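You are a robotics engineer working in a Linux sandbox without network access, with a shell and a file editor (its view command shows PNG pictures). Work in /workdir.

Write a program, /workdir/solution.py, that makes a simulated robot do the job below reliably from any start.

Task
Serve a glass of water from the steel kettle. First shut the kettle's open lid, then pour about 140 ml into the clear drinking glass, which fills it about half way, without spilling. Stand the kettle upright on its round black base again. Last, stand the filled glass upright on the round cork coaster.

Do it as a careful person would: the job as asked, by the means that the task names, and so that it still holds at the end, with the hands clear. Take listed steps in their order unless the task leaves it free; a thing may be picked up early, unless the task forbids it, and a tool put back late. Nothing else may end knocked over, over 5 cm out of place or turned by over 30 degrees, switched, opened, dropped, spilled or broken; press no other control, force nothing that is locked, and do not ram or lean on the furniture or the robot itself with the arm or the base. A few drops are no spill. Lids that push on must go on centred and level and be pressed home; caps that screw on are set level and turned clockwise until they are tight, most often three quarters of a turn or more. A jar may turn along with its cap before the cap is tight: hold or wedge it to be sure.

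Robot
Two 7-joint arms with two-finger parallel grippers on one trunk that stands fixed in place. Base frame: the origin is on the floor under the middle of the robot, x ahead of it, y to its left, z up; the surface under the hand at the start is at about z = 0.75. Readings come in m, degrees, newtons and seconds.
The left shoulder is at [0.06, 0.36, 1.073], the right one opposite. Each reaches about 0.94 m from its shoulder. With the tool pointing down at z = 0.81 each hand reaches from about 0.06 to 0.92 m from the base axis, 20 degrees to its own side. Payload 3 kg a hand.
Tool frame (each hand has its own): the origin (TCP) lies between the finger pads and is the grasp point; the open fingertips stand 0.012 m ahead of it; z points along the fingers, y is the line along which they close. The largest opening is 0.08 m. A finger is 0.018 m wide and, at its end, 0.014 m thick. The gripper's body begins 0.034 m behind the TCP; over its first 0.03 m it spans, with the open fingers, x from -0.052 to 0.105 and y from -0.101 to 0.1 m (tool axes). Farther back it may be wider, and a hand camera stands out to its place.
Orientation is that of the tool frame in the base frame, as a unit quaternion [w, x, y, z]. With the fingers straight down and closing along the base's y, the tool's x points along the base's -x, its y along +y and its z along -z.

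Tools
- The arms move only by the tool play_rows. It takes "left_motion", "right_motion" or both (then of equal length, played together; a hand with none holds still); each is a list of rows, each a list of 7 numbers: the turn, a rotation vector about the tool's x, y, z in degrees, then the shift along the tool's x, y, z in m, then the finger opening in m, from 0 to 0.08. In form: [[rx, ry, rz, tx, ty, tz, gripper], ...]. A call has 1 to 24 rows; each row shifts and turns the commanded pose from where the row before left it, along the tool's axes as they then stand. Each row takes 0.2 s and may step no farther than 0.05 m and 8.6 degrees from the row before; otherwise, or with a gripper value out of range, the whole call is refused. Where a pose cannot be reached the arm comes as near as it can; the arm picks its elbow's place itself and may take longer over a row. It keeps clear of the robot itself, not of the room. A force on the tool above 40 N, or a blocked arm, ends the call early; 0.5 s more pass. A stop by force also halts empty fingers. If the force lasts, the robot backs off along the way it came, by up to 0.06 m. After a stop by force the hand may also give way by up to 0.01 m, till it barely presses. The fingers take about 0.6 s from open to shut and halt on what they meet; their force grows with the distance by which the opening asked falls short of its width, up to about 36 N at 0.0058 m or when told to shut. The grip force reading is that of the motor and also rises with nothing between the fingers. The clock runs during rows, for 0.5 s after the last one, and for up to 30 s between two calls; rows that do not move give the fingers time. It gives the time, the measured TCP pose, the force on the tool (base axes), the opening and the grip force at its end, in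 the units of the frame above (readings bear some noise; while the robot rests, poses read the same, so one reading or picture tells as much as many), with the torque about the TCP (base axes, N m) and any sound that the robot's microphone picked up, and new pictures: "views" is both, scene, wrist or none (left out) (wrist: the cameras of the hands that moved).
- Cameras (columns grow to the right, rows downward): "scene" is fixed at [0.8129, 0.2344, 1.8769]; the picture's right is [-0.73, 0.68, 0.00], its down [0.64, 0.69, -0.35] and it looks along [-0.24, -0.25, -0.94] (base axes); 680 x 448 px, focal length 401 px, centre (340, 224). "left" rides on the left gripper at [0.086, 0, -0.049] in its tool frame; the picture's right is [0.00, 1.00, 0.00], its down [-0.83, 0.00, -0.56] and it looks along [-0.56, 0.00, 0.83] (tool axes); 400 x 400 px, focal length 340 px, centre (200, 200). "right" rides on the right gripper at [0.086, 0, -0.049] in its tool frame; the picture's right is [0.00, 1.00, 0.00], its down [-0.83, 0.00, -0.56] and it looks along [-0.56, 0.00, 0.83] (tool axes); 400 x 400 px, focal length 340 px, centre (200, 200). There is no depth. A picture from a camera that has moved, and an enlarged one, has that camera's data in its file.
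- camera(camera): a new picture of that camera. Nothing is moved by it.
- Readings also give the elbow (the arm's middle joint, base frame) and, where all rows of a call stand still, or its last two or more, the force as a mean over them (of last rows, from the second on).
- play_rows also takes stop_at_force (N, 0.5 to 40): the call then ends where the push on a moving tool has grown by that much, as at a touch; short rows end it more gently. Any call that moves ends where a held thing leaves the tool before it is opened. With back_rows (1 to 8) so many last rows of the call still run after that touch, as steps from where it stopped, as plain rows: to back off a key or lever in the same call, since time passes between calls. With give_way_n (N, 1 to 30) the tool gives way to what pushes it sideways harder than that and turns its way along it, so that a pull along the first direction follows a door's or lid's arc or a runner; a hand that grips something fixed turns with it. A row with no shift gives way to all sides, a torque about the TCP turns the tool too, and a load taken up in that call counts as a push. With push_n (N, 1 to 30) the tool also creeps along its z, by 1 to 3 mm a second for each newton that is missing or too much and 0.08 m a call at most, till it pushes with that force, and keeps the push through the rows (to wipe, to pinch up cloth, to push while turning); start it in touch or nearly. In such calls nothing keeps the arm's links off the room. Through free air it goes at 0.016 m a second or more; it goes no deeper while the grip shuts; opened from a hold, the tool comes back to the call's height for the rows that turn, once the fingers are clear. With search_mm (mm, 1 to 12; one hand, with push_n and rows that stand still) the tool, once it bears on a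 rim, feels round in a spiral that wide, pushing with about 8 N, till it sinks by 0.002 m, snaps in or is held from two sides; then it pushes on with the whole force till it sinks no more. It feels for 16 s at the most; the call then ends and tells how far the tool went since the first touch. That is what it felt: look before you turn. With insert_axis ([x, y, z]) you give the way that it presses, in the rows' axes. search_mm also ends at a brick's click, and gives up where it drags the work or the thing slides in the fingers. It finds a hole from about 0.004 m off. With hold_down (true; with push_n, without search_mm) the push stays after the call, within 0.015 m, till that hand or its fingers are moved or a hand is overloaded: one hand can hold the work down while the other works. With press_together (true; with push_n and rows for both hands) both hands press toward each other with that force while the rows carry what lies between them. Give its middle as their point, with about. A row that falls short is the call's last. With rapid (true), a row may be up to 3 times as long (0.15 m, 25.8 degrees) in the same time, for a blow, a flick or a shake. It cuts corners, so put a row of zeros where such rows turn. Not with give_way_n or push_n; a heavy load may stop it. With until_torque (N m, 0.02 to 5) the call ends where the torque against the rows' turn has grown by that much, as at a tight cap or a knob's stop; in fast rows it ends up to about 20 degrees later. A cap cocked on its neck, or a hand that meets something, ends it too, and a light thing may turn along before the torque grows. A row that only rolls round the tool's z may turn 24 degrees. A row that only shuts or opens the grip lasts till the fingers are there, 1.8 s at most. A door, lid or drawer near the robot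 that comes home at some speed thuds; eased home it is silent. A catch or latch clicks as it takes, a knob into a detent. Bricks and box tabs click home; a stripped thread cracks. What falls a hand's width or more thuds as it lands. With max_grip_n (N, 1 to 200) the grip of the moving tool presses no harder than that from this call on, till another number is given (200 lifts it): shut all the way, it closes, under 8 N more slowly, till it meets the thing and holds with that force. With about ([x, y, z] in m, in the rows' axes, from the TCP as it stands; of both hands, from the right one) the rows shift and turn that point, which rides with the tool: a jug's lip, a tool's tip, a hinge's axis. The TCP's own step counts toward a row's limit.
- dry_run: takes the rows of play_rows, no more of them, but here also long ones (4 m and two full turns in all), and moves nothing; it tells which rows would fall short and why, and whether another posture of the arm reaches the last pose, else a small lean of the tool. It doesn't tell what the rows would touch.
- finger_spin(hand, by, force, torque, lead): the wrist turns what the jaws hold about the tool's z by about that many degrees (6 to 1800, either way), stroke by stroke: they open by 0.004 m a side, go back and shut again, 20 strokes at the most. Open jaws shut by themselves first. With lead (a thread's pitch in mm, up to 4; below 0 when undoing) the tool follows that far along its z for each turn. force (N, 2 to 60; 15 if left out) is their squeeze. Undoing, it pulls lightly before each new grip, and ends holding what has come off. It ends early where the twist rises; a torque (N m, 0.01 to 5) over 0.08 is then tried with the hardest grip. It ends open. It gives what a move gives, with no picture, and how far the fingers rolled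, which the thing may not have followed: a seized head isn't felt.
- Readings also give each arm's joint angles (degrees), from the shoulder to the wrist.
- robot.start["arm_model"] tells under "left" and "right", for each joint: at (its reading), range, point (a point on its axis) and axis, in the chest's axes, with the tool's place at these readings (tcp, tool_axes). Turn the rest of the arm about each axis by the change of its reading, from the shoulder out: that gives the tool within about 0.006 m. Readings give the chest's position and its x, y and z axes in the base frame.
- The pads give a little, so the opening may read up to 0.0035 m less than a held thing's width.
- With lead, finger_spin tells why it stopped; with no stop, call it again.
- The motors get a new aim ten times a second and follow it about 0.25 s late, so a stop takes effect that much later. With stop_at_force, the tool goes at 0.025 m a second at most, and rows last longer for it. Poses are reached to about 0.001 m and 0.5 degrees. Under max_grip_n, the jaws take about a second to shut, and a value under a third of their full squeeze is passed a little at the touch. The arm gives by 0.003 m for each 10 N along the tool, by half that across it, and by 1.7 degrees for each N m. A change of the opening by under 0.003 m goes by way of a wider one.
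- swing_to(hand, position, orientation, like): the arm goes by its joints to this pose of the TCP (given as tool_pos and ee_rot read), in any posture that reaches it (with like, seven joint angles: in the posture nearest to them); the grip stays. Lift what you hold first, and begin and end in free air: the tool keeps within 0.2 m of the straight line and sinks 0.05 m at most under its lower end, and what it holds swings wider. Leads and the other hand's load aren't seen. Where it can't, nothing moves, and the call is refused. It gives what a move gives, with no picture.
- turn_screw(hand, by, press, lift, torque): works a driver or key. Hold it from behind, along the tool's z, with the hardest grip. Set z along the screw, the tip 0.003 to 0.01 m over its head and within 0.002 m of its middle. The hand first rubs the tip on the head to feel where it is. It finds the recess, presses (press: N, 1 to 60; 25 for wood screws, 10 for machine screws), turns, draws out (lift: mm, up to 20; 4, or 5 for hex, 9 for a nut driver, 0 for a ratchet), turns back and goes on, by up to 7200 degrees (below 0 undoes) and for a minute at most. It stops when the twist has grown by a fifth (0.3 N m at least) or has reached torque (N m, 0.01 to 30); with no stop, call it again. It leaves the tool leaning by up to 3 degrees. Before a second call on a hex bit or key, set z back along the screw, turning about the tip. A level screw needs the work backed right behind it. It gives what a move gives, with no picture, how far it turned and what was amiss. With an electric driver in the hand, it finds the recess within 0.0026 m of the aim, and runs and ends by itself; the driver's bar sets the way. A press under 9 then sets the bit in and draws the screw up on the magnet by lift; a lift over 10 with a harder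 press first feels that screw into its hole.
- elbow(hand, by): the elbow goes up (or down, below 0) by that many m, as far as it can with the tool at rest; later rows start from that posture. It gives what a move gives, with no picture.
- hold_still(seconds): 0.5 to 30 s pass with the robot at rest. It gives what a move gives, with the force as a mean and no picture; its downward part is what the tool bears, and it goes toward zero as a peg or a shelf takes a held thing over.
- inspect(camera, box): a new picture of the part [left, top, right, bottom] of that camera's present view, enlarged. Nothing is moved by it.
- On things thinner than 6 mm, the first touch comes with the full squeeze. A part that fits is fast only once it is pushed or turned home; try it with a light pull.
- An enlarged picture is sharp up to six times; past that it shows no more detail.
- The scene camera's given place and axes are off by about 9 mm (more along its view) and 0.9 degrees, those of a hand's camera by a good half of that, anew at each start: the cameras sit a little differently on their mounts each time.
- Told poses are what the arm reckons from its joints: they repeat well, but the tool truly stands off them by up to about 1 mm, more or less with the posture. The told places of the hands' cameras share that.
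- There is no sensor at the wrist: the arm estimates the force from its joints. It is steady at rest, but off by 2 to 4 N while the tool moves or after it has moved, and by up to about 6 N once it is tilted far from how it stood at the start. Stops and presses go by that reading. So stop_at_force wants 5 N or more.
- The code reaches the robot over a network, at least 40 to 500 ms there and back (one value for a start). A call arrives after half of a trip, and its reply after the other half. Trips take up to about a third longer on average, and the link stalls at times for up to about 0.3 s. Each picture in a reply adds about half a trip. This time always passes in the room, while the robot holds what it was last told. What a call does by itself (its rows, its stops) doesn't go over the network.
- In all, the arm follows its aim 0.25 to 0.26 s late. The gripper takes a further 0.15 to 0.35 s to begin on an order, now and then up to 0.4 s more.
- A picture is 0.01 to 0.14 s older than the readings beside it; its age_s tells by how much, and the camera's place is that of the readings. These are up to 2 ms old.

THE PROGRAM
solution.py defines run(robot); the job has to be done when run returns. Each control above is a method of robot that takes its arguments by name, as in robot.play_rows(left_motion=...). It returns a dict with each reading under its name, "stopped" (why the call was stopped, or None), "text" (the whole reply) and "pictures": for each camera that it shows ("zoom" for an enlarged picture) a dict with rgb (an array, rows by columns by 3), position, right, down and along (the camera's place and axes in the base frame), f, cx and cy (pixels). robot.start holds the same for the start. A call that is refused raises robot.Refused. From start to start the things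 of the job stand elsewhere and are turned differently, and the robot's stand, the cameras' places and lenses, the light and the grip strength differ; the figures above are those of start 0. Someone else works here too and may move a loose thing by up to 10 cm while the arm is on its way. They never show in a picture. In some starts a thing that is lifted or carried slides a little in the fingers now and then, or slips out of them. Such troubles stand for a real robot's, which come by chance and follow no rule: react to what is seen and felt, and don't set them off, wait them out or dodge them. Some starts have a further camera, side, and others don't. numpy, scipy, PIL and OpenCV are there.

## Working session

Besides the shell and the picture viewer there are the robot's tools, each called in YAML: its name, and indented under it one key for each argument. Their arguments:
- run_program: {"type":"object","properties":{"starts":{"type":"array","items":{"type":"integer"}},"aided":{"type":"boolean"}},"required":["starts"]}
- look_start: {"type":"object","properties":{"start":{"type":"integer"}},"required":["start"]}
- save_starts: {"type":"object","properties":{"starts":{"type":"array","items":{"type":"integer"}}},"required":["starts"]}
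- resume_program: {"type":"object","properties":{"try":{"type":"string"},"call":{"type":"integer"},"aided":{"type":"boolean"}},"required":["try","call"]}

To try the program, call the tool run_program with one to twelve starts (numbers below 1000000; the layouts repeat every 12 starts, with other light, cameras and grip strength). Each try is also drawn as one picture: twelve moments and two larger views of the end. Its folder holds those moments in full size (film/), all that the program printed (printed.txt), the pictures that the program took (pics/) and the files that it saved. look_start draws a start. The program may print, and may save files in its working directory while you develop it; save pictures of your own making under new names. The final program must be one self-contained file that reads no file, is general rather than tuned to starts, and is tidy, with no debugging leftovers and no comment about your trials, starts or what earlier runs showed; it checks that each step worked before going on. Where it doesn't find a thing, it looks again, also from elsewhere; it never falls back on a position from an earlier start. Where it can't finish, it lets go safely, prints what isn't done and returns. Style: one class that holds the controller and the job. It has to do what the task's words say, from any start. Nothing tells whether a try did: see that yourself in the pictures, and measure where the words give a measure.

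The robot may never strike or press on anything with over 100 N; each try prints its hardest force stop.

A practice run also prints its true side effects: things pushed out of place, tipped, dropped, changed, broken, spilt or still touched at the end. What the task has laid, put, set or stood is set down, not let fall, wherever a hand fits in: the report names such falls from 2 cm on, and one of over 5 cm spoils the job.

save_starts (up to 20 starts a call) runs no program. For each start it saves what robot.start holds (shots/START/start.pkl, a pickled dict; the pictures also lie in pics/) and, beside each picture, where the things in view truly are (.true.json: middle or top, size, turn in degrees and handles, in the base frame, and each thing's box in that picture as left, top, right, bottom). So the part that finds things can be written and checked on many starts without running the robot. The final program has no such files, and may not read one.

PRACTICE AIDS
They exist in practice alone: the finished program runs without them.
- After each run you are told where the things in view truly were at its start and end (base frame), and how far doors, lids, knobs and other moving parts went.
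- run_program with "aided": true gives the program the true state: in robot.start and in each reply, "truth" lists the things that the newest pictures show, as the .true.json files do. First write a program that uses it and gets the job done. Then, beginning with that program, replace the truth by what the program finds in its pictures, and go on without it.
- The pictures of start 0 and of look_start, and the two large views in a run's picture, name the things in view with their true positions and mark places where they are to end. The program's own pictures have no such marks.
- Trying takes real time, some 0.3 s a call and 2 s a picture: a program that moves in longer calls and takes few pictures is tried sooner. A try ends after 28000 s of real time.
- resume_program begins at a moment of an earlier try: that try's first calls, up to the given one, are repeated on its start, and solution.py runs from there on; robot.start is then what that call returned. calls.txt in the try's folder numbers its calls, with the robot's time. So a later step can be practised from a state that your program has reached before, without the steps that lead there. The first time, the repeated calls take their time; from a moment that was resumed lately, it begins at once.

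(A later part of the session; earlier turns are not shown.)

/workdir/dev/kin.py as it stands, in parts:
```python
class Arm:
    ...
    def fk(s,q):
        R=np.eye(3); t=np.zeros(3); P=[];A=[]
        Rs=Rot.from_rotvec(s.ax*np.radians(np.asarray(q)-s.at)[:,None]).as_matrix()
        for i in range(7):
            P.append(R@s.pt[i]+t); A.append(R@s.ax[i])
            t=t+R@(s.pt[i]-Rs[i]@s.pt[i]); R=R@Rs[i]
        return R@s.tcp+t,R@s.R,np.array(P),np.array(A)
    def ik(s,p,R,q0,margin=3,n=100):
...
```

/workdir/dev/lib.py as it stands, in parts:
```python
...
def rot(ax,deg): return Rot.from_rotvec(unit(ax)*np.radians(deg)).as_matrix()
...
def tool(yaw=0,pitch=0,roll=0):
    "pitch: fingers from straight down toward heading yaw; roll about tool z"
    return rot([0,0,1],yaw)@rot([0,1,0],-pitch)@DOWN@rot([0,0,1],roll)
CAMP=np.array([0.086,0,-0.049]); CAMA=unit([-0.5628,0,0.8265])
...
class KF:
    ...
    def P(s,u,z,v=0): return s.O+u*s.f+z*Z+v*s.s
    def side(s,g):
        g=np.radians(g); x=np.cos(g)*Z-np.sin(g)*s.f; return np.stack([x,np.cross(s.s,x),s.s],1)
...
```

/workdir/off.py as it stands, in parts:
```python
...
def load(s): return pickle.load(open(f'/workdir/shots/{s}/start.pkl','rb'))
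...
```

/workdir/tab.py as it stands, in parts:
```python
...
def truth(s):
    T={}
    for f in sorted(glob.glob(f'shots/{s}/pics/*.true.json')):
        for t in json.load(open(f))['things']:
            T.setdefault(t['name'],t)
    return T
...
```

View /workdir/v.png

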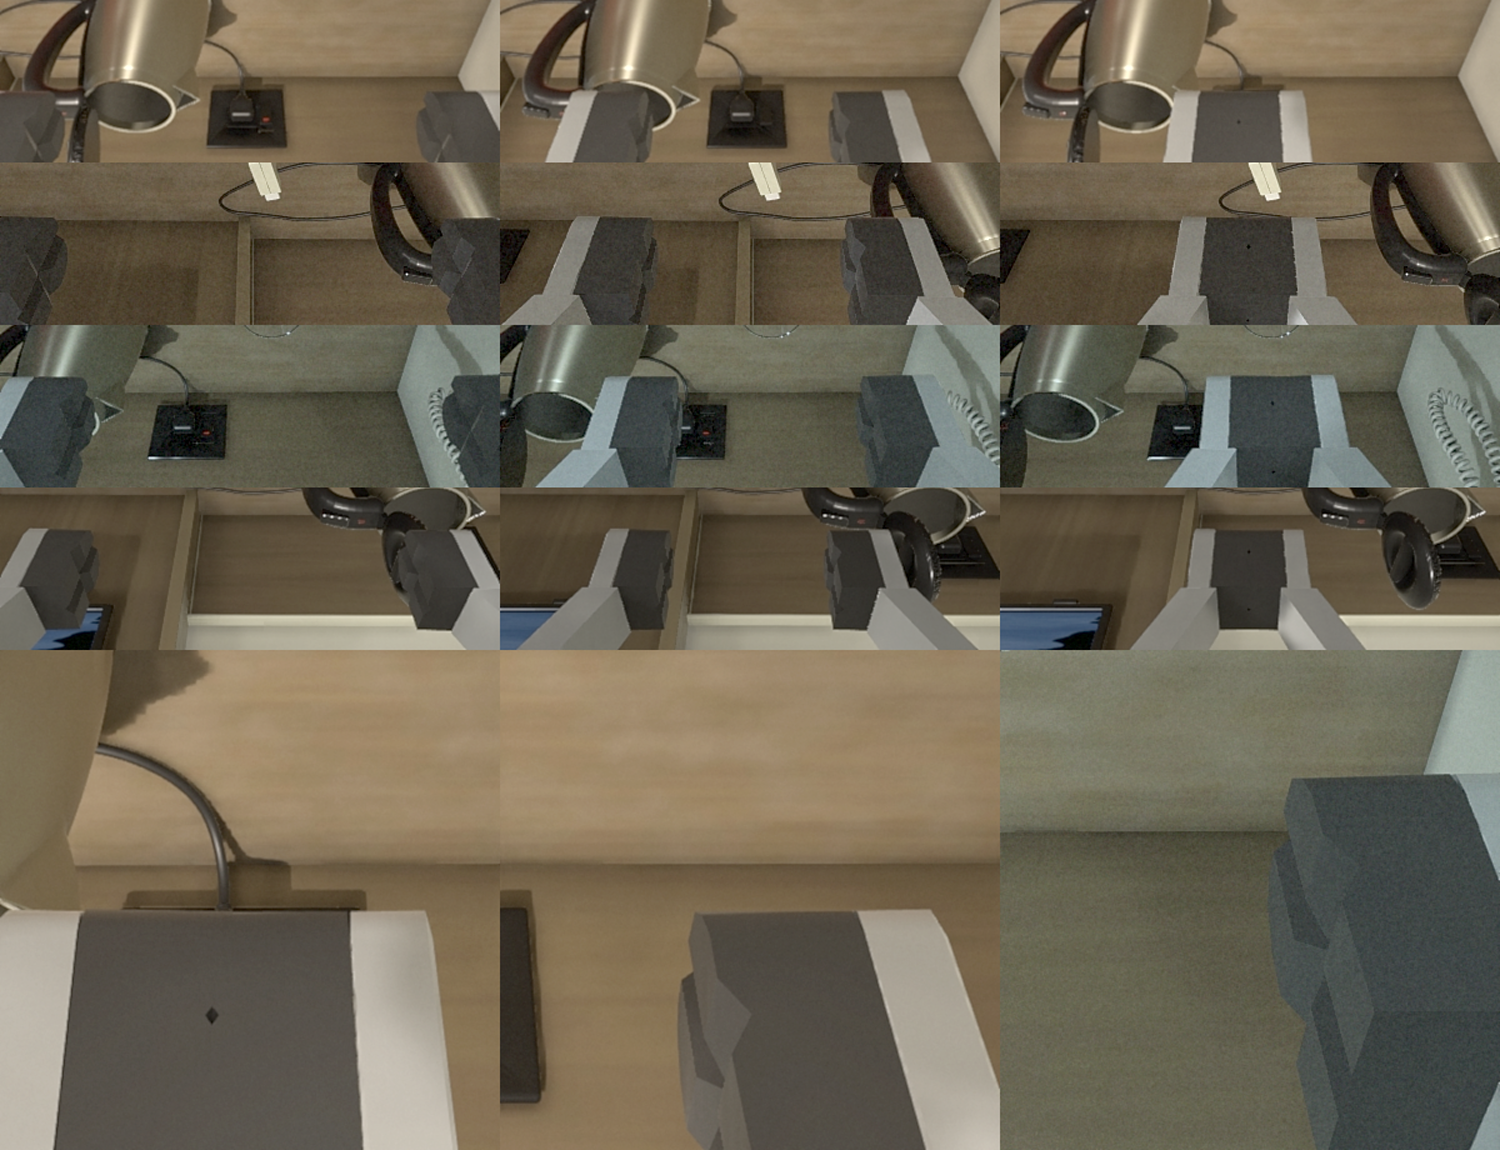

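```bash
cd /workdir; ls; ls dev runs; cat dev/lib.py dev/kin.py
```

```text
dev
m_left.png
m_scene_a.png
m_scene_b.png
mm.py
mont.py
off.py
pics
rect.py
runs
shots
solution.py
start0
tab.py
v.png
v2.png
dev:
e1.py
e2.py
e3.py
e4.py
e5.py
e6.py
e7.py
e8.py
e9.py
kin.py
lib.py

runs:
002_start1
003_start0
004_start3
005_start3
006_start3
007_start9
008_start9
009_start9
010_start9
011_start5
011_start8
import numpy as np, cv2, pickle, time
from scipy.spatial.transform import Rotation as Rot
np.set_printoptions(precision=4, suppress=True, linewidth=200)
def qR(q): return Rot.from_quat([q[1],q[2],q[3],q[0]]).as_matrix()
def Rq(R):
    q=Rot.from_matrix(R).as_quat(); return [float(q[3]),float(q[0]),float(q[1]),float(q[2])]
def unit(v): v=np.asarray(v,float); return v/np.linalg.norm(v)
def rot(ax,deg): return Rot.from_rotvec(unit(ax)*np.radians(deg)).as_matrix()
DOWN=np.array([[-1,0,0],[0,1,0],[0,0,-1.]])
def tool(yaw=0,pitch=0,roll=0):
    "pitch: fingers from straight down toward heading yaw; roll about tool z"
    return rot([0,0,1],yaw)@rot([0,1,0],-pitch)@DOWN@rot([0,0,1],roll)
CAMP=np.array([0.086,0,-0.049]); CAMA=unit([-0.5628,0,0.8265])
def look_pose(campos,target):
    d=unit(np.asarray(target,float)-campos)
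    yaw=np.degrees(np.arctan2(d[1],d[0])); p=np.degrees(np.arccos(-d[2]))-34.25
    R=tool(yaw,p)
    return np.asarray(campos)-R@CAMP,R
class B:
    def __init__(s,robot):
        s.r=robot; s.last=robot.start; s.grip={h:robot.start[h+'_grip_width'] for h in('left','right')}
        for h in s.grip: s.grip[h]=min(0.08,round(s.grip[h],3))
        s.n=0; s.log=[]
    def pose(s,h): return np.array(s.last[h+'_tool_pos']),qR(s.last[h+'_ee_rot'])
    def note(s,o,tag=''):
        s.last=o
        s.log.append({k:v for k,v in o.items() if k not in('pictures',)}|{'tag':tag})
        return o
    def rows(s,p0,R0,way,g,step=0.04,ang=7):
        rows=[]
        for p1,R1 in way:
            p1=np.asarray(p1,float)
            rv=Rot.from_matrix(R0.T@R1).as_rotvec()
            n=int(max(1,np.ceil(np.linalg.norm(p1-p0)/step),np.ceil(np.degrees(np.linalg.norm(rv))/ang)))
            R=R0.copy()
            for i in range(n):
                rows.append([*np.degrees(rv/n),*(R.T@(p1-p0)/n),g]); R=R@Rot.from_rotvec(rv/n).as_matrix()
            p0,R0=p1,R1
        return [[float(x) for x in r] for r in rows]
    def go(s,h,p,R=None,g=None,step=0.04,ang=7,**kw):
        p0,R0=s.pose(h)
        if R is None: R=R0
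        if g is not None: s.grip[h]=g
        rows=s.rows(p0,R0,[(p,R)],s.grip[h],step,ang)
        for i in range(0,len(rows),24):
            o=s.note(s.r.play_rows(**{h+'_motion':rows[i:i+24]},**kw))
            if o['stopped']: print('STOPPED',o['stopped']); break
        p1,R1=s.pose(h)
        print(f"t={o['t']:.1f}",h,'go',np.asarray(p),'err',(p1-p)*1000,'ang %.2f'%np.degrees(Rot.from_matrix(R.T@R1).magnitude()),'F',o[h+'_force'],'T',o[h+'_ft_torque'],'w',o[h+'_grip_width'],'q',o[h+'_joint angles'])
        return o
    def setgrip(s,h,g,**kw):
        s.grip[h]=g
        o=s.note(s.r.play_rows(**{h+'_motion':[[0,0,0,0,0,0,g]]*3},**kw))
        print(h,'grip',o[h+'_grip_width'],o[h+'_grip_force'],'F',o[h+'_force'],'T',o[h+'_ft_torque'],o['stopped'])
        return o
    def save(s,name,pic):
        pickle.dump(pic,open(name+'.pkl','wb')); cv2.imwrite('my_'+name+'.png',pic['rgb'][...,::-1])
    def snap(s,cam,name):
        o=s.r.camera(camera=cam); pic=o['pictures'][cam]; s.save(name,pic); return pic
    def zoom(s,cam,box,name):
        o=s.r.inspect(camera=cam,box=[int(b) for b in box]); pic=o['pictures']['zoom']; s.save(name,pic); return pic
    def truth(s,o=None):
        t=(o or s.r.start)['truth']
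        return t
def project(pic,P):
    d=np.asarray(P,float)-pic['position']; z=d@pic['along']
    return np.stack([pic['cx']+pic['f']*(d@pic['right'])/z,pic['cy']+pic['f']*(d@pic['down'])/z],-1)
def ray(pic,uv):
    uv=np.asarray(uv,float)
    return pic['along']+((uv[...,0:1]-pic['cx'])*pic['right']+(uv[...,1:2]-pic['cy'])*pic['down'])/pic['f']
def onplane(pic,uv,n,c):
    d=ray(pic,uv); n=np.asarray(n,float); t=(c-pic['position']@n)/(d@n)
    return pic['position']+d*t[...,None]
def boxof(pic,P,m):
    uv=project(pic,P); r=m*pic['f']/((np.asarray(P)-pic['position'])@pic['along'])
    h,w=pic['rgb'].shape[:2]
    return [max(0,uv[0]-r),max(0,uv[1]-r),min(w,uv[0]+r),min(h,uv[1]+r)]
def get(o,name):
    for t in o.get('truth',[]):
        if t['name']==name: return t
def show(o,*names):
    for n in names:
        t=get(o,n)
        print('   T',n,None if t is None else {k:v for k,v in t.items() if k not in('name','moves','shut_open','axis','pivot')})
Z=np.array([0,0,1.])
class KF:
    def __init__(s,Bx,By,yaw=87):
        a=np.radians(yaw); s.f=np.array([np.cos(a),np.sin(a),0]); s.s=np.cross(s.f,Z); s.O=np.array([Bx,By,0.75]); s.yaw=yaw
    def P(s,u,z,v=0): return s.O+u*s.f+z*Z+v*s.s
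    def side(s,g):
        g=np.radians(g); x=np.cos(g)*Z-np.sin(g)*s.f; return np.stack([x,np.cross(s.s,x),s.s],1)
def kpose(o):
    "kettle rotation (cols f, left, up) and origin (axis at table level) from truth"
    k=get(o,'kettle'); l=get(o,'kettle lid'); w=get(o,'kettle switch')
    A=[];Bp=[]
    if k: A+=[[-0.0272,0,0.108],[-0.1215,0,0.127]]; Bp+=[k['centre'],k['handles'][0]]
    if l: A+=[[-0.049,0,0.199],list(np.array([-0.049,0,0.199])+rot([0,1,0],-l['now'])@[0.0495,0,-0.007])]; Bp+=[l['pivot'],l['centre']]
    if w: A+=[[-0.088,0,0.203]]; Bp+=[w['pivot']]
    if not l: return None
    A=np.array(A);Bp=np.array(Bp)
    a=np.vstack([A-A.mean(0),[0,-0.1,0]]); bb=np.vstack([Bp-Bp.mean(0),0.1*np.array(l['axis'])])
    R=Rot.align_vectors(bb,a)[0].as_matrix()
    return Bp.mean(0)-R@A.mean(0),R
def kshow(o,b=None):
    r=kpose(o)
    if r is None: print('   no kettle'); return
    O,R=r
    e=Rot.from_matrix(R).as_euler('ZYX',degrees=True)
    txt=''
    if b:
        p,Rt=b.pose('right'); Rr=R.T@Rt
        txt=' tcp in kettle %s gamma %.1f z_t %s'%(R.T@(p-O),np.degrees(np.arctan2(Rr[2,1],Rr[0,1])),Rr[:,2])
    print('   kettle O',O,'yaw,pitch,roll',np.round(e,1),'lip',O+R@[0.072,0,0.179],txt)
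    return r
class Arm:
    def __init__(s,start,h):
        m=start['arm_model'][h]
        C=np.array(start['chest axes']).T; c=np.array(start['chest position'])
        s.at=np.array(m['at']); s.lim=np.array(m['range'])
        s.pt=np.array(m['point'])@C.T+c; s.ax=np.array(m['axis'])@C.T
        s.ax/=np.linalg.norm(s.ax,axis=1)[:,None]
        s.tcp=C@np.array(m['tcp'])+c; s.R=qR(start[h+'_ee_rot'])
    def fk(s,q):
        R=np.eye(3); t=np.zeros(3); P=[];A=[]
        Rs=Rot.from_rotvec(s.ax*np.radians(np.asarray(q)-s.at)[:,None]).as_matrix()
        for i in range(7):
            P.append(R@s.pt[i]+t); A.append(R@s.ax[i])
            t=t+R@(s.pt[i]-Rs[i]@s.pt[i]); R=R@Rs[i]
        return R@s.tcp+t,R@s.R,np.array(P),np.array(A)
    def ik(s,p,R,q0,margin=3,n=100):
        q=np.array(q0,float)
        for it in range(n):
            p1,R1,P,A=s.fk(q)
            e=np.r_[p-p1,0.3*Rot.from_matrix(R@R1.T).as_rotvec()]
            if np.linalg.norm(e)<2e-4: break
            J=np.r_[np.cross(A,p1-P).T,0.3*A.T]
            for k in range(2):
                dq=np.degrees(J.T@np.linalg.solve(J@J.T+4e-4*np.eye(6),e))
                bad=((q>=s.lim[:,1]-margin)&(dq>0))|((q<=s.lim[:,0]+margin)&(dq<0))
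                if not bad.any(): break
                J=J*(~bad)
            q=np.clip(q+dq*min(1,15/max(1e-9,np.abs(dq).max())),s.lim[:,0]+margin,s.lim[:,1]-margin)
        return q,np.linalg.norm(e)
```

```bash
cd /workdir; cat tab.py mont.py mm.py rect.py off.py; for i in 6 7 8 9; do echo "--- e$i"; cat dev/e$i.py; done
```

```text
import json,glob,pickle,sys
import numpy as np
def truth(s):
    T={}
    for f in sorted(glob.glob(f'shots/{s}/pics/*.true.json')):
        for t in json.load(open(f))['things']:
            T.setdefault(t['name'],t)
    return T
if __name__=='__main__':
  names=set()
  for s in sorted(int(x.split('/')[1]) for x in glob.glob('shots/*')):
    T=truth(s); names|=set(T)
    d=pickle.load(open(f'shots/{s}/start.pkl','rb'))
    print('---',s, 'L',d['left_tool_pos'],'R',d['right_tool_pos'],'chest',d['chest position'],'scene',d['pictures']['scene']['position'],d['pictures']['scene']['f'],d['pictures']['scene']['rgb'].shape,d['pictures']['left']['f'],d['pictures']['left']['rgb'].shape, 'side' in d['pictures'])
    for n in ['kettle','kettle lid','glass','coaster','tray','spray bottle','wall socket switch']:
        if n in T:
            print('  ',n,{k:v for k,v in T[n].items() if k not in('name','box','moves','shut_open')})
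  print(names)
import pickle,numpy as np,cv2,sys
def load(s): return pickle.load(open(f'shots/{s}/start.pkl','rb'))
def montage(ims,cols,size=None):
    if size: ims=[cv2.resize(i,size,interpolation=cv2.INTER_AREA) for i in ims]
    h,w=ims[0].shape[:2]
    rows=(len(ims)+cols-1)//cols
    M=np.zeros((rows*h,cols*w,3),np.uint8)
    for k,i in enumerate(ims): M[k//cols*h:(k//cols+1)*h,k%cols*w:(k%cols+1)*w]=i
    return M
if __name__=='__main__':
    cv2.imwrite('m_scene_a.png',montage([load(s)['pictures']['scene']['rgb'] for s in range(6)],2)[...,::-1])
    cv2.imwrite('m_scene_b.png',montage([load(s)['pictures']['scene']['rgb'] for s in range(6,12)],2)[...,::-1])
    cv2.imwrite('m_left.png',montage([load(s)['pictures']['left']['rgb'] for s in range(12)],4)[...,::-1])
import sys,cv2,numpy as np
from mont import montage
# usage: mm.py out cols scale flip files...
out,cols,sc,flip=sys.argv[1],int(sys.argv[2]),float(sys.argv[3]),int(sys.argv[4])
ims=[cv2.imread(f) for f in sys.argv[5:]]
h=max(i.shape[0] for i in ims); w=max(i.shape[1] for i in ims)
res=[]
for i in ims:
    if flip: i=i[::-1,::-1]
    i=(255*(i/255.)**0.7).astype(np.uint8)
    M=np.zeros((h,w,3),np.uint8); M[:i.shape[0],:i.shape[1]]=i
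    res.append(cv2.resize(M,None,fx=sc,fy=sc,interpolation=cv2.INTER_CUBIC if sc>1 else cv2.INTER_AREA))
cv2.imwrite(out,montage(res,cols))
import sys; sys.path.insert(0,'/workdir/dev')
from lib import *
def rectify(pic,O,ex,ey,xr,yr,ppm=4000,grid=0.01,gamma=0.6):
    xs=np.arange(xr[0],xr[1],1/ppm); ys=np.arange(yr[1],yr[0],-1/ppm)
    X,Y=np.meshgrid(xs,ys); P=np.asarray(O)+X[...,None]*np.asarray(ex)+Y[...,None]*np.asarray(ey)
    uv=project(pic,P).astype(np.float32)-0.5
    im=cv2.remap(pic['rgb'],uv[...,0],uv[...,1],cv2.INTER_CUBIC)
    im=(255*(im/255.)**gamma).astype(np.uint8)[...,::-1].copy()
    if grid:
      ov=im.copy()
      for g in np.arange(np.ceil(xr[0]/grid),xr[1]/grid):
        c=int((g*grid-xr[0])*ppm); cv2.line(ov,(c,0),(c,im.shape[0]),(0,255,255) if g%5==0 else (255,255,0),1)
        if g%2==0: cv2.putText(im,'%d'%round(g*grid*1000),(c+1,12),0,0.4,(0,0,255),1); cv2.putText(ov,'%d'%round(g*grid*1000),(c+1,12),0,0.4,(0,0,255),1)
      for g in np.arange(np.ceil(yr[0]/grid),yr[1]/grid):
        c=int((yr[1]-g*grid)*ppm); cv2.line(ov,(0,c),(im.shape[1],c),(0,255,255) if g%5==0 else (255,255,0),1)
        if g%2==0: cv2.putText(im,'%d'%round(g*grid*1000),(1,c-1),0,0.4,(0,0,255),1); cv2.putText(ov,'%d'%round(g*grid*1000),(1,c-1),0,0.4,(0,0,255),1)
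      im=cv2.addWeighted(im,0.75,ov,0.25,0)
    return im
def L(p): return pickle.load(open(p,'rb'))
import sys; sys.path.insert(0,'/workdir/dev')
exec(open('/workdir/dev/lib.py').read()); exec(open('/workdir/dev/kin.py').read())
def load(s): return pickle.load(open(f'/workdir/shots/{s}/start.pkl','rb'))
Z=np.array([0,0,1.])
def sols(arm,p,R,n=40,seed=0):
    rs=np.random.RandomState(seed); out=[]
    for i in range(n):
        q0=np.array([rs.uniform(-60,60),rs.uniform(-20,60),rs.uniform(-60,60),rs.uniform(40,140),rs.uniform(-160,160),rs.uniform(-20,120),rs.uniform(-200,110)])
        q,e=arm.ik(p,R,q0)
        if e<1e-3: out.append(q)
    return out
--- e6
def run(robot):
    b=B(robot); k=get(robot.start,'kettle'); K=KF(k['centre'][0]+0.0015,k['centre'][1]+0.0272); P=K.P
    G=np.array(get(robot.start,'glass')['centre'])
    R=tool(50,45)
    b.go('right',P(-0.09,0.36),R,g=0)
    b.go('right',P(-0.075,0.275),R)
    H=np.array([-0.049,0.199])
    for ang in [85,70,55,40,25,12]:
        u,z=H+0.08*np.array([np.cos(np.radians(ang)),np.sin(np.radians(ang))])
        o=b.go('right',P(u,z),R,stop_at_force=12,views='scene'); show(o,'kettle lid'); print([l for l in o['text'].split('\n') if 'heard' in l])
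    o=b.go('right',P(0.03,0.2),R,stop_at_force=10,views='scene'); show(o,'kettle lid'); kshow(o); print([l for l in o['text'].split('\n') if 'heard' in l])
    b.go('right',P(0.0,0.3),R)
    p,R=look_pose(np.array([0.55,0.36,0.95]),P(0,0.1))
    b.go('left',p+[0,0,0.1],R); b.go('left',p,R)
    b.go('right',P(-0.13,0.35,-0.13),g=0.03)
    R=K.side(90); T=P(-0.092,0.128)
    o=b.note(robot.swing_to(hand='right',position=list(T-0.1*K.s+0.15*Z),orientation=Rq(R),like=[15,47,13,100,-150,65,60]))
    b.go('right',T-0.1*K.s,R)
    b.snap('right','pre')
    b.go('right',T-0.04*K.s,R,step=0.02)
    b.go('right',T,R,step=0.02,stop_at_force=8)
    for w in [0.05,0.06,0.07,0.08]:
        o=b.setgrip('right',w,views='scene'); kshow(o,b)
    b.snap('right','grr')
    for dz in [0.01,0.03,0.08]:
        o=b.go('right',T+dz*Z,R,step=0.01,views='scene'); kshow(o,b)
    b.snap('right','upr')
--- e7
def run(robot):
    b=B(robot); K=KF(0.834,0.035); P=K.P; b.grip['right']=0.08
    G=np.array([0.712,0.269,0.8])
    o=robot.camera(camera='scene'); O,Rk=kshow(o,b)
    p,R=look_pose(G+[-0.26,0.1,0.12],G+[0,0,0.02])
    b.go('left',p,R)
    p,Rt=b.pose('right'); lip=Rt.T@(O+Rk@[0.072,0,0.179]-p); Rrel=Rk.T@Rt
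    def at(th,L,**kw):
        Rt=rot(Z,K.yaw)@rot([0,1,0],th)@Rrel
        return b.go('right',L-Rt@lip,Rt,step=0.02,ang=3,**kw)
    L=np.array([G[0],G[1],0.85])-0.015*K.f
    at(0,L+[0,-0.07,0.17])
    for th,h in [(20,0.12),(35,0.09),(45,0.07),(52,0.05),(58,0.04),(62,0.035),(66,0.03),(69,0.03),(72,0.03),(75,0.03),(78,0.03)]:
        o=at(th,L+h*Z,views='scene'); kshow(o,b)
        o=b.note(robot.hold_still(seconds=2)); print('   mean',o['right_mean force'],o['right_ft_torque'],[l for l in o['text'].split('\n') if 'heard' in l])
        if th>40:
            b.zoom('left',boxof(robot.camera(camera='left')['pictures']['left'],G+0.03*Z,0.09),'p%d'%th)
    o=at(30,L+0.1*Z,views='scene'); kshow(o,b); print(o['truth'])
--- e8
def run(robot):
    b=B(robot)
    G=np.array(get(robot.start,'glass')['centre'])
    b.go('right',[0.45,-0.3,1.15])
    R=tool(0,0)
    for k,off in enumerate([0,0.002,-0.004,0.006]):
        T=np.array([G[0],G[1]+off,0.821])
        b.go('left',T+[-0.065,0,0.1],R,g=0.08)
        b.go('left',T+[-0.065,0,0],R)
        if k==0:
            b.snap('left','pre')
        o=b.go('left',T,R,step=0.006,views='scene'); show(o,'glass')
        o=b.setgrip('left',0,views='scene',max_grip_n=20); show(o,'glass')
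        if k==0: b.snap('left','grip')
        o=b.go('left',T+0.03*Z,R,step=0.01,views='scene'); show(o,'glass')
        if k==0: b.snap('left','lift')
        o=b.go('left',T-0.002*Z,R,step=0.005,views='scene'); show(o,'glass')
        o=b.setgrip('left',0.08,views='scene'); show(o,'glass')
        o=b.go('left',T+[-0.065,0,0],R,step=0.006,views='scene'); show(o,'glass')
        G=np.array(get(o,'glass')['centre'])
--- e9
def run(robot):
    b=B(robot); D={}
    D['start']={k:v for k,v in robot.start.items()}
    for w in [0.04,0.0]:
        o=robot.play_rows(left_motion=[[0,0,0,0,0,0,w]]*3,right_motion=[[0,0,0,0,0,0,w]]*3,views='wrist'); D[w]=dict(o)
    pickle.dump(D,open('fing.pkl','wb'))
    pic=b.zoom('left',[140,280,260,400],'f0')
    o=robot.play_rows(left_motion=[[0,0,0,0,0,0,0.04]]*3)
    pic=b.zoom('left',[220,280,340,400],'f4')
```

View /workdir/m_scene_a.png

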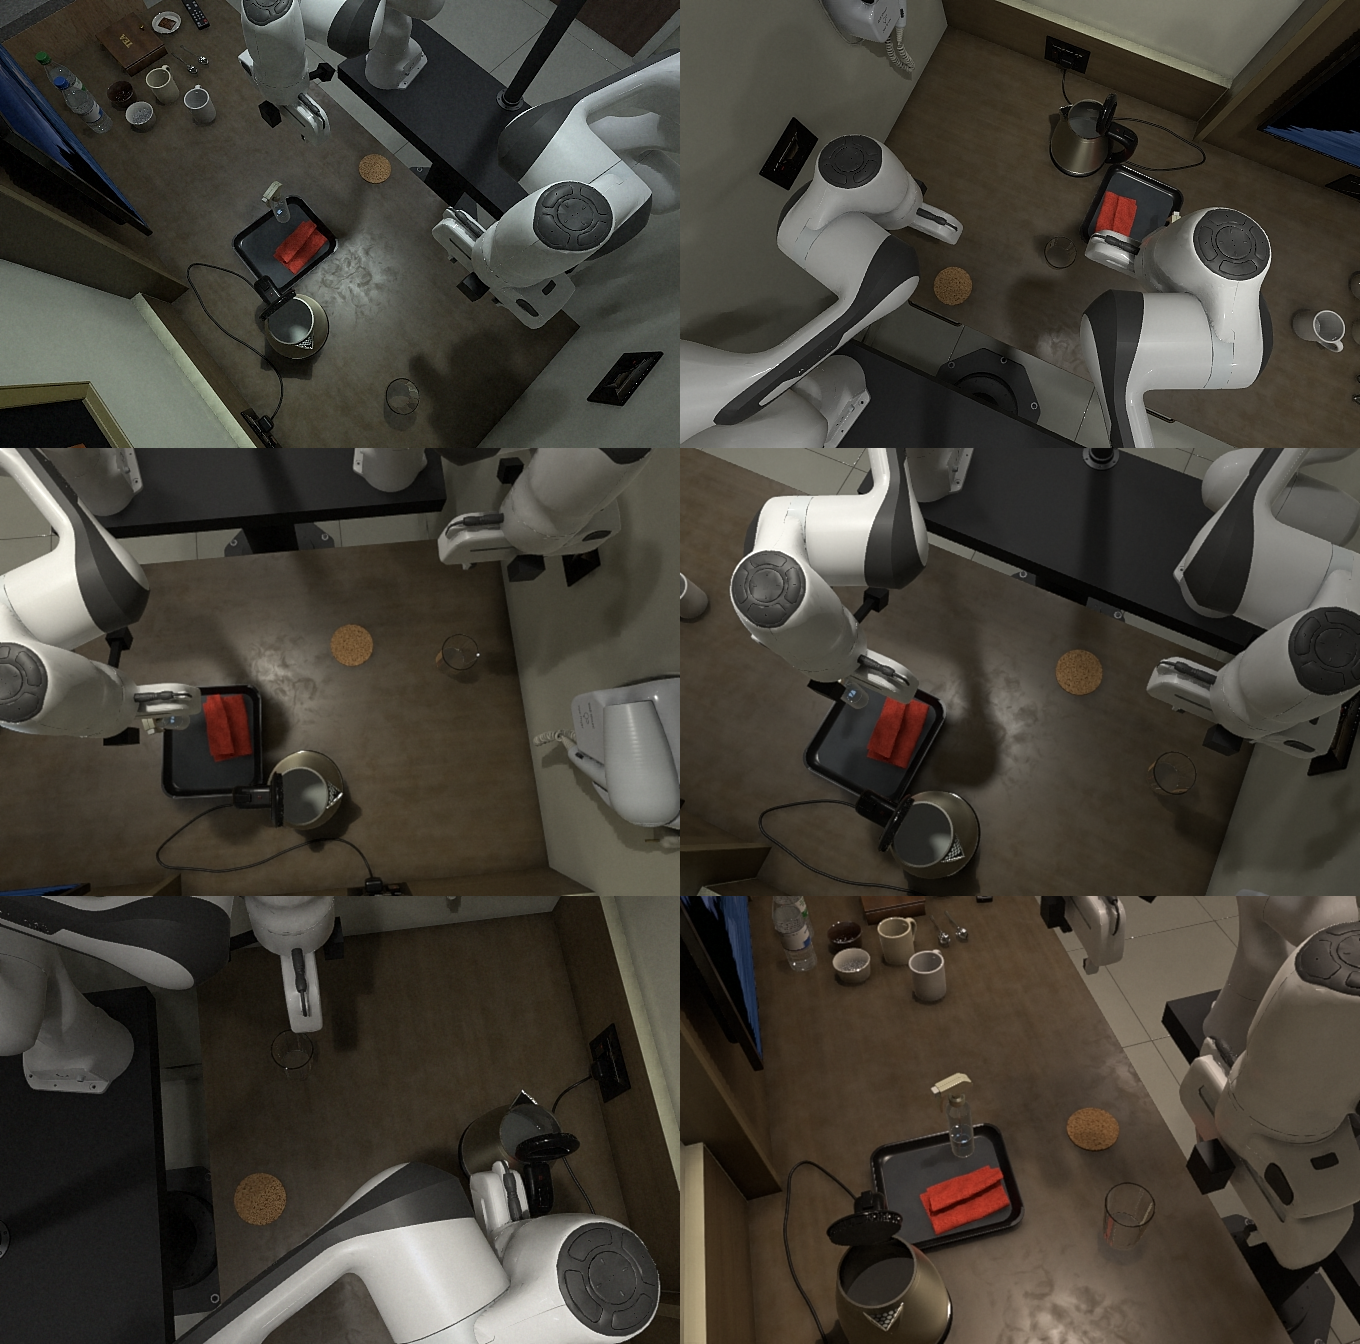

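```bash
cd /workdir; python tab.py | grep -- '---' | cut -c1-260; python - <<'E'
import pickle
d=pickle.load(open('shots/0/start.pkl','rb'))
print(d.keys()); print(d['arm_model']['left']); print(d['text'][:1500])
E
```

```text
--- 0 L [0.5633, 0.2818, 1.2251] R [0.5782, -0.1716, 1.1804] chest [-0.0, 0.0, 1.0732] scene [0.8129 0.2344 1.8769] 401.0 (448, 680, 3) 339.6 (400, 400, 3) False
--- 1 L [0.4728, 0.2467, 1.1432] R [0.5282, -0.1481, 1.2144] chest [-0.0001, 0.0002, 1.073] scene [0.3901 0.0071 1.8603] 425.5 (448, 680, 3) 339.6 (400, 400, 3) True
--- 2 L [0.5149, 0.4189, 1.1985] R [0.6739, -0.1208, 1.1305] chest [0.0001, 0.0001, 1.0729] scene [0.7626 0.1594 1.8206] 462.2 (448, 680, 3) 339.6 (400, 400, 3) False
--- 3 L [0.4851, 0.3558, 1.1804] R [0.6134, -0.1139, 1.1378] chest [0.0, -0.0, 1.073] scene [0.7145 0.1881 1.8741] 554.8 (448, 680, 3) 339.6 (400, 400, 3) True
--- 4 L [0.4986, 0.2353, 1.1992] R [0.6679, -0.1495, 1.1937] chest [0.0002, 0.0002, 1.0733] scene [ 0.5054 -0.115   1.8617] 564.8 (448, 680, 3) 339.6 (400, 400, 3) False
--- 5 L [0.5155, 0.172, 1.178] R [0.5104, -0.2474, 1.1638] chest [0.0001, -0.0, 1.0731] scene [0.8027 0.3908 1.6937] 602.2 (448, 680, 3) 339.6 (400, 400, 3) True
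--- 6 L [0.5698, 0.3612, 1.152] R [0.4947, -0.1389, 1.1835] chest [-0.0, 0.0, 1.0728] scene [0.1657 0.2114 2.2038] 615.4 (448, 680, 3) 339.6 (400, 400, 3) True
--- 7 L [0.5435, 0.2394, 1.2354] R [0.4776, -0.2257, 1.1634] chest [-0.0001, -0.0003, 1.0729] scene [0.8051 0.1234 1.8187] 475.2 (448, 680, 3) 339.6 (400, 400, 3) True
--- 8 L [0.4451, 0.2743, 1.1983] R [0.5474, -0.1616, 1.2078] chest [-0.0, -0.0002, 1.0728] scene [0.2778 0.2186 2.166 ] 615.4 (448, 680, 3) 339.6 (400, 400, 3) True
--- 9 L [0.5162, 0.2946, 1.2273] R [0.5849, -0.1508, 1.1595] chest [-0.0002, 0.0001, 1.073] scene [0.462  0.1726 1.8857] 614.4 (448, 680, 3) 339.6 (400, 400, 3) False
--- 10 L [0.5762, 0.3965, 1.1719] R [0.622, -0.1863, 1.2061] chest [-0.0, 0.0001, 1.0729] scene [0.6798 0.1361 1.8216] 615.4 (448, 680, 3) 339.6 (400, 400, 3) False
--- 11 L [0.4565, 0.3344, 1.1765] R [0.4744, -0.1023, 1.1941] chest [-0.0, 0.0, 1.0729] scene [0.7823 0.1325 1.8893] 426.1 (448, 680, 3) 339.6 (400, 400, 3) True
--- 12 L [0.5348, 0.3159, 1.1563] R [0.6313, -0.1797, 1.1564] chest [0.0001, 0.0, 1.0729] scene [0.6297 0.2569 1.915 ] 405.3 (448, 680, 3) 339.6 (400, 400, 3) False
--- 13 L [0.4973, 0.2335, 1.1564] R [0.5193, -0.2015, 1.1623] chest [0.0, -0.0, 1.0731] scene [0.4458 0.0233 1.8722] 425.7 (448, 680, 3) 339.6 (400, 400, 3) True
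--- 14 L [0.4382, 0.3536, 1.132] R [0.6605, -0.129, 1.1792] chest [-0.0001, 0.0, 1.073] scene [0.5348 0.1878 1.8331] 433.4 (448, 680, 3) 339.6 (400, 400, 3) False
--- 15 L [0.5088, 0.3477, 1.2253] R [0.585, -0.1635, 1.2374] chest [-0.0, -0.0, 1.073] scene [ 0.301  -0.1542  2.1854] 615.4 (448, 680, 3) 339.6 (400, 400, 3) True
--- 16 L [0.5901, 0.3295, 1.2006] R [0.5863, -0.2238, 1.1715] chest [-0.0002, -0.0, 1.073] scene [0.7792 0.1561 1.824 ] 546.1 (448, 680, 3) 339.6 (400, 400, 3) True
--- 17 L [0.5371, 0.1676, 1.1447] R [0.5497, -0.2386, 1.207] chest [0.0002, -0.0, 1.0729] scene [0.8445 0.3979 1.6724] 569.5 (448, 680, 3) 339.6 (400, 400, 3) True
--- 18 L [0.4475, 0.2589, 1.231] R [0.5601, -0.1232, 1.167] chest [0.0001, 0.0, 1.0728] scene [0.601  0.1399 1.9105] 582.5 (448, 680, 3) 339.6 (400, 400, 3) False
--- 19 L [0.4924, 0.2196, 1.1651] R [0.6127, -0.2594, 1.2269] chest [0.0, -0.0001, 1.0728] scene [0.9012 0.3233 1.7068] 556.4 (448, 680, 3) 339.6 (400, 400, 3) True
dict_keys(['stopped', 'text', 't', 'left_tool_pos', 'left_ee_rot', 'left_force', 'left_ft_torque', 'left_grip_width', 'left_grip_force', 'left_joint angles', 'left_elbow', 'right_tool_pos', 'right_ee_rot', 'right_force', 'right_ft_torque', 'right_grip_width', 'right_grip_force', 'right_joint angles', 'right_elbow', 'chest position', 'chest axes', 'pictures', 'arm_model'])
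{'at': [3.35, -9.42, 4.97, 106.58, 0.83, 82.79, 8.16], 'range': [[-164.0, 164.0], [-99.0, 99.0], [-164.0, 164.0], [6.0, 174.0], [-164.0, 164.0], [-33.0, 179.0], [-209.0, 119.0]], 'point': [[0.06, 0.36, 0.0], [0.06, 0.36, 0.0], [0.0083, 0.363, 0.3117], [0.0889, 0.3511, 0.3252], [0.4761, 0.2945, 0.359], [0.4761, 0.2945, 0.359], [0.5632, 0.282, 0.252]], 'axis': [[0.0, 0.0, -1.0], [0.0584, 0.9983, 0.0], [0.1635, -0.0096, -0.9865], [0.1436, 0.9895, 0.0142], [-0.9821, 0.1407, 0.1251], [0.1418, 0.9899, -0.0001], [-0.0003, 0.0001, 1.0]], 'slides': [False, False, False, False, False, False, False], 'tcp': [0.5632, 0.282, 0.152], 'tool_axes': [[-1.0, -0.0001, -0.0003], [-0.0001, 1.0, -0.0001], [0.0003, -0.0001, -1.0]]}
t: 0.0
left_tool_pos: [0.5633, 0.2818, 1.2251]
left_ee_rot: [0.0, 0.0, 1.0, 0.0]
left_force: [0.0, 0.0, 0.0]
left_ft_torque: [0.0, 0.0, 0.0]
left_grip_width: 0.0799
left_grip_force: 0.1
left_joint angles: [3.4, -9.4, 5.0, 106.6, 0.8, 82.8, 8.2]
left_elbow: [0.0891, 0.3512, 1.398]
right_tool_pos: [0.5782, -0.1716, 1.1804]
right_ee_rot: [0.0, 0.0, 1.0, 0.0]
right_force: [0.0, 0.0, 0.0]
right_ft_torque: [0.0, 0.0, 0.0]
right_grip_width: 0.0799
right_grip_force: 0.1
right_joint angles: [15.0, -2.2, 4.9, 104.9, 0.2, 77.2, 19.9]
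right_elbow: [0.126, -0.335, 1.3919]
chest position: [-0.0, 0.0, 1.0732]
chest axes: [[1.0, -0.0002, 0.0], [0.0002, 1.0, 0.0], [0.0, 0.0, 1.0]]
```

```bash
cd /workdir; cat > chk1.py <<'E'
from off import *
from tab import truth
st=load(0); AL=Arm(st,'left'); AR=Arm(st,'right')
def marg(A,q): return min((q-A.lim[:,0]).min(),(A.lim[:,1]-q).min())
for s in range(12):
    T=truth(s); k=T['kettle']['centre']; Bx,By=k[0]+0.0015,k[1]+0.0272
    print(s,'B %.3f %.3f'%(Bx,By),'G',T['glass']['centre'][:2] if 'glass' in T else None,'C',T['coaster']['centre'][:2] if 'coaster' in T else None)
for Bx,By in[(0.784,0.035),(0.784,0.085),(0.884,0.035),(0.884,0.085)]:
    K=KF(Bx,By); print('B',Bx,By)
    for yaw,p in[(-20,40),(-10,45),(-20,55)]:
        q,e=AL.ik(K.P(-0.08,0.285),tool(yaw,p),[15,30,10,70,0,90,0]); print('  lid',yaw,p,q.round(),'%.4f'%e)
    q,e=AR.ik(K.P(-0.092,0.128,-0.011),K.side(90),[15,47,13,100,-150,65,60]); print('  grasp',q.round(),'%.4f'%e)
    G=np.array([min(max(Bx-0.2,0.6),0.66),By+0.15,0.85])
    for hd in[90,100]:
      K2=KF(0,0,hd)
      qq=q
      for th,h in[(0,.17),(45,.07),(85,.03)]:
        Rk=rot(Z,hd)@rot([0,1,0],th); Rrel=rot(Z,hd).T@K2.side(90)
        p=G+h*Z-0.015*K2.f+Rk@np.array([-0.164,0.011,-0.051]); qq,e=AR.ik(p,Rk@Rrel,qq); print('  pour',hd,th,qq.round(),'%.4f'%e)
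    a=np.radians(-42); cam=G+[-0.28*np.cos(a),-0.28*np.sin(a),0.047]; R=tool(-42,35); p=cam-R@CAMP
    q,e=AL.ik(p,R,[0,0,0,140,0,60,-40]); print('  watch',p,q.round(),'%.4f'%e,'wrist',AL.fk(q)[2][[3,4,6]].round(2).tolist())
E
python chk1.py
```

```text
Traceback (most recent call last):
  File "/workdir/chk1.py", line 7, in <module>
    print(s,'B %.3f %.3f'%(Bx,By),'G',T['glass']['centre'][:2] if 'glass' in T else None,'C',T['coaster']['centre'][:2] if 'coaster' in T else None)
                                                                                             ~~~~~~~~~~~~^^^^^^^^^^
KeyError: 'centre'
```

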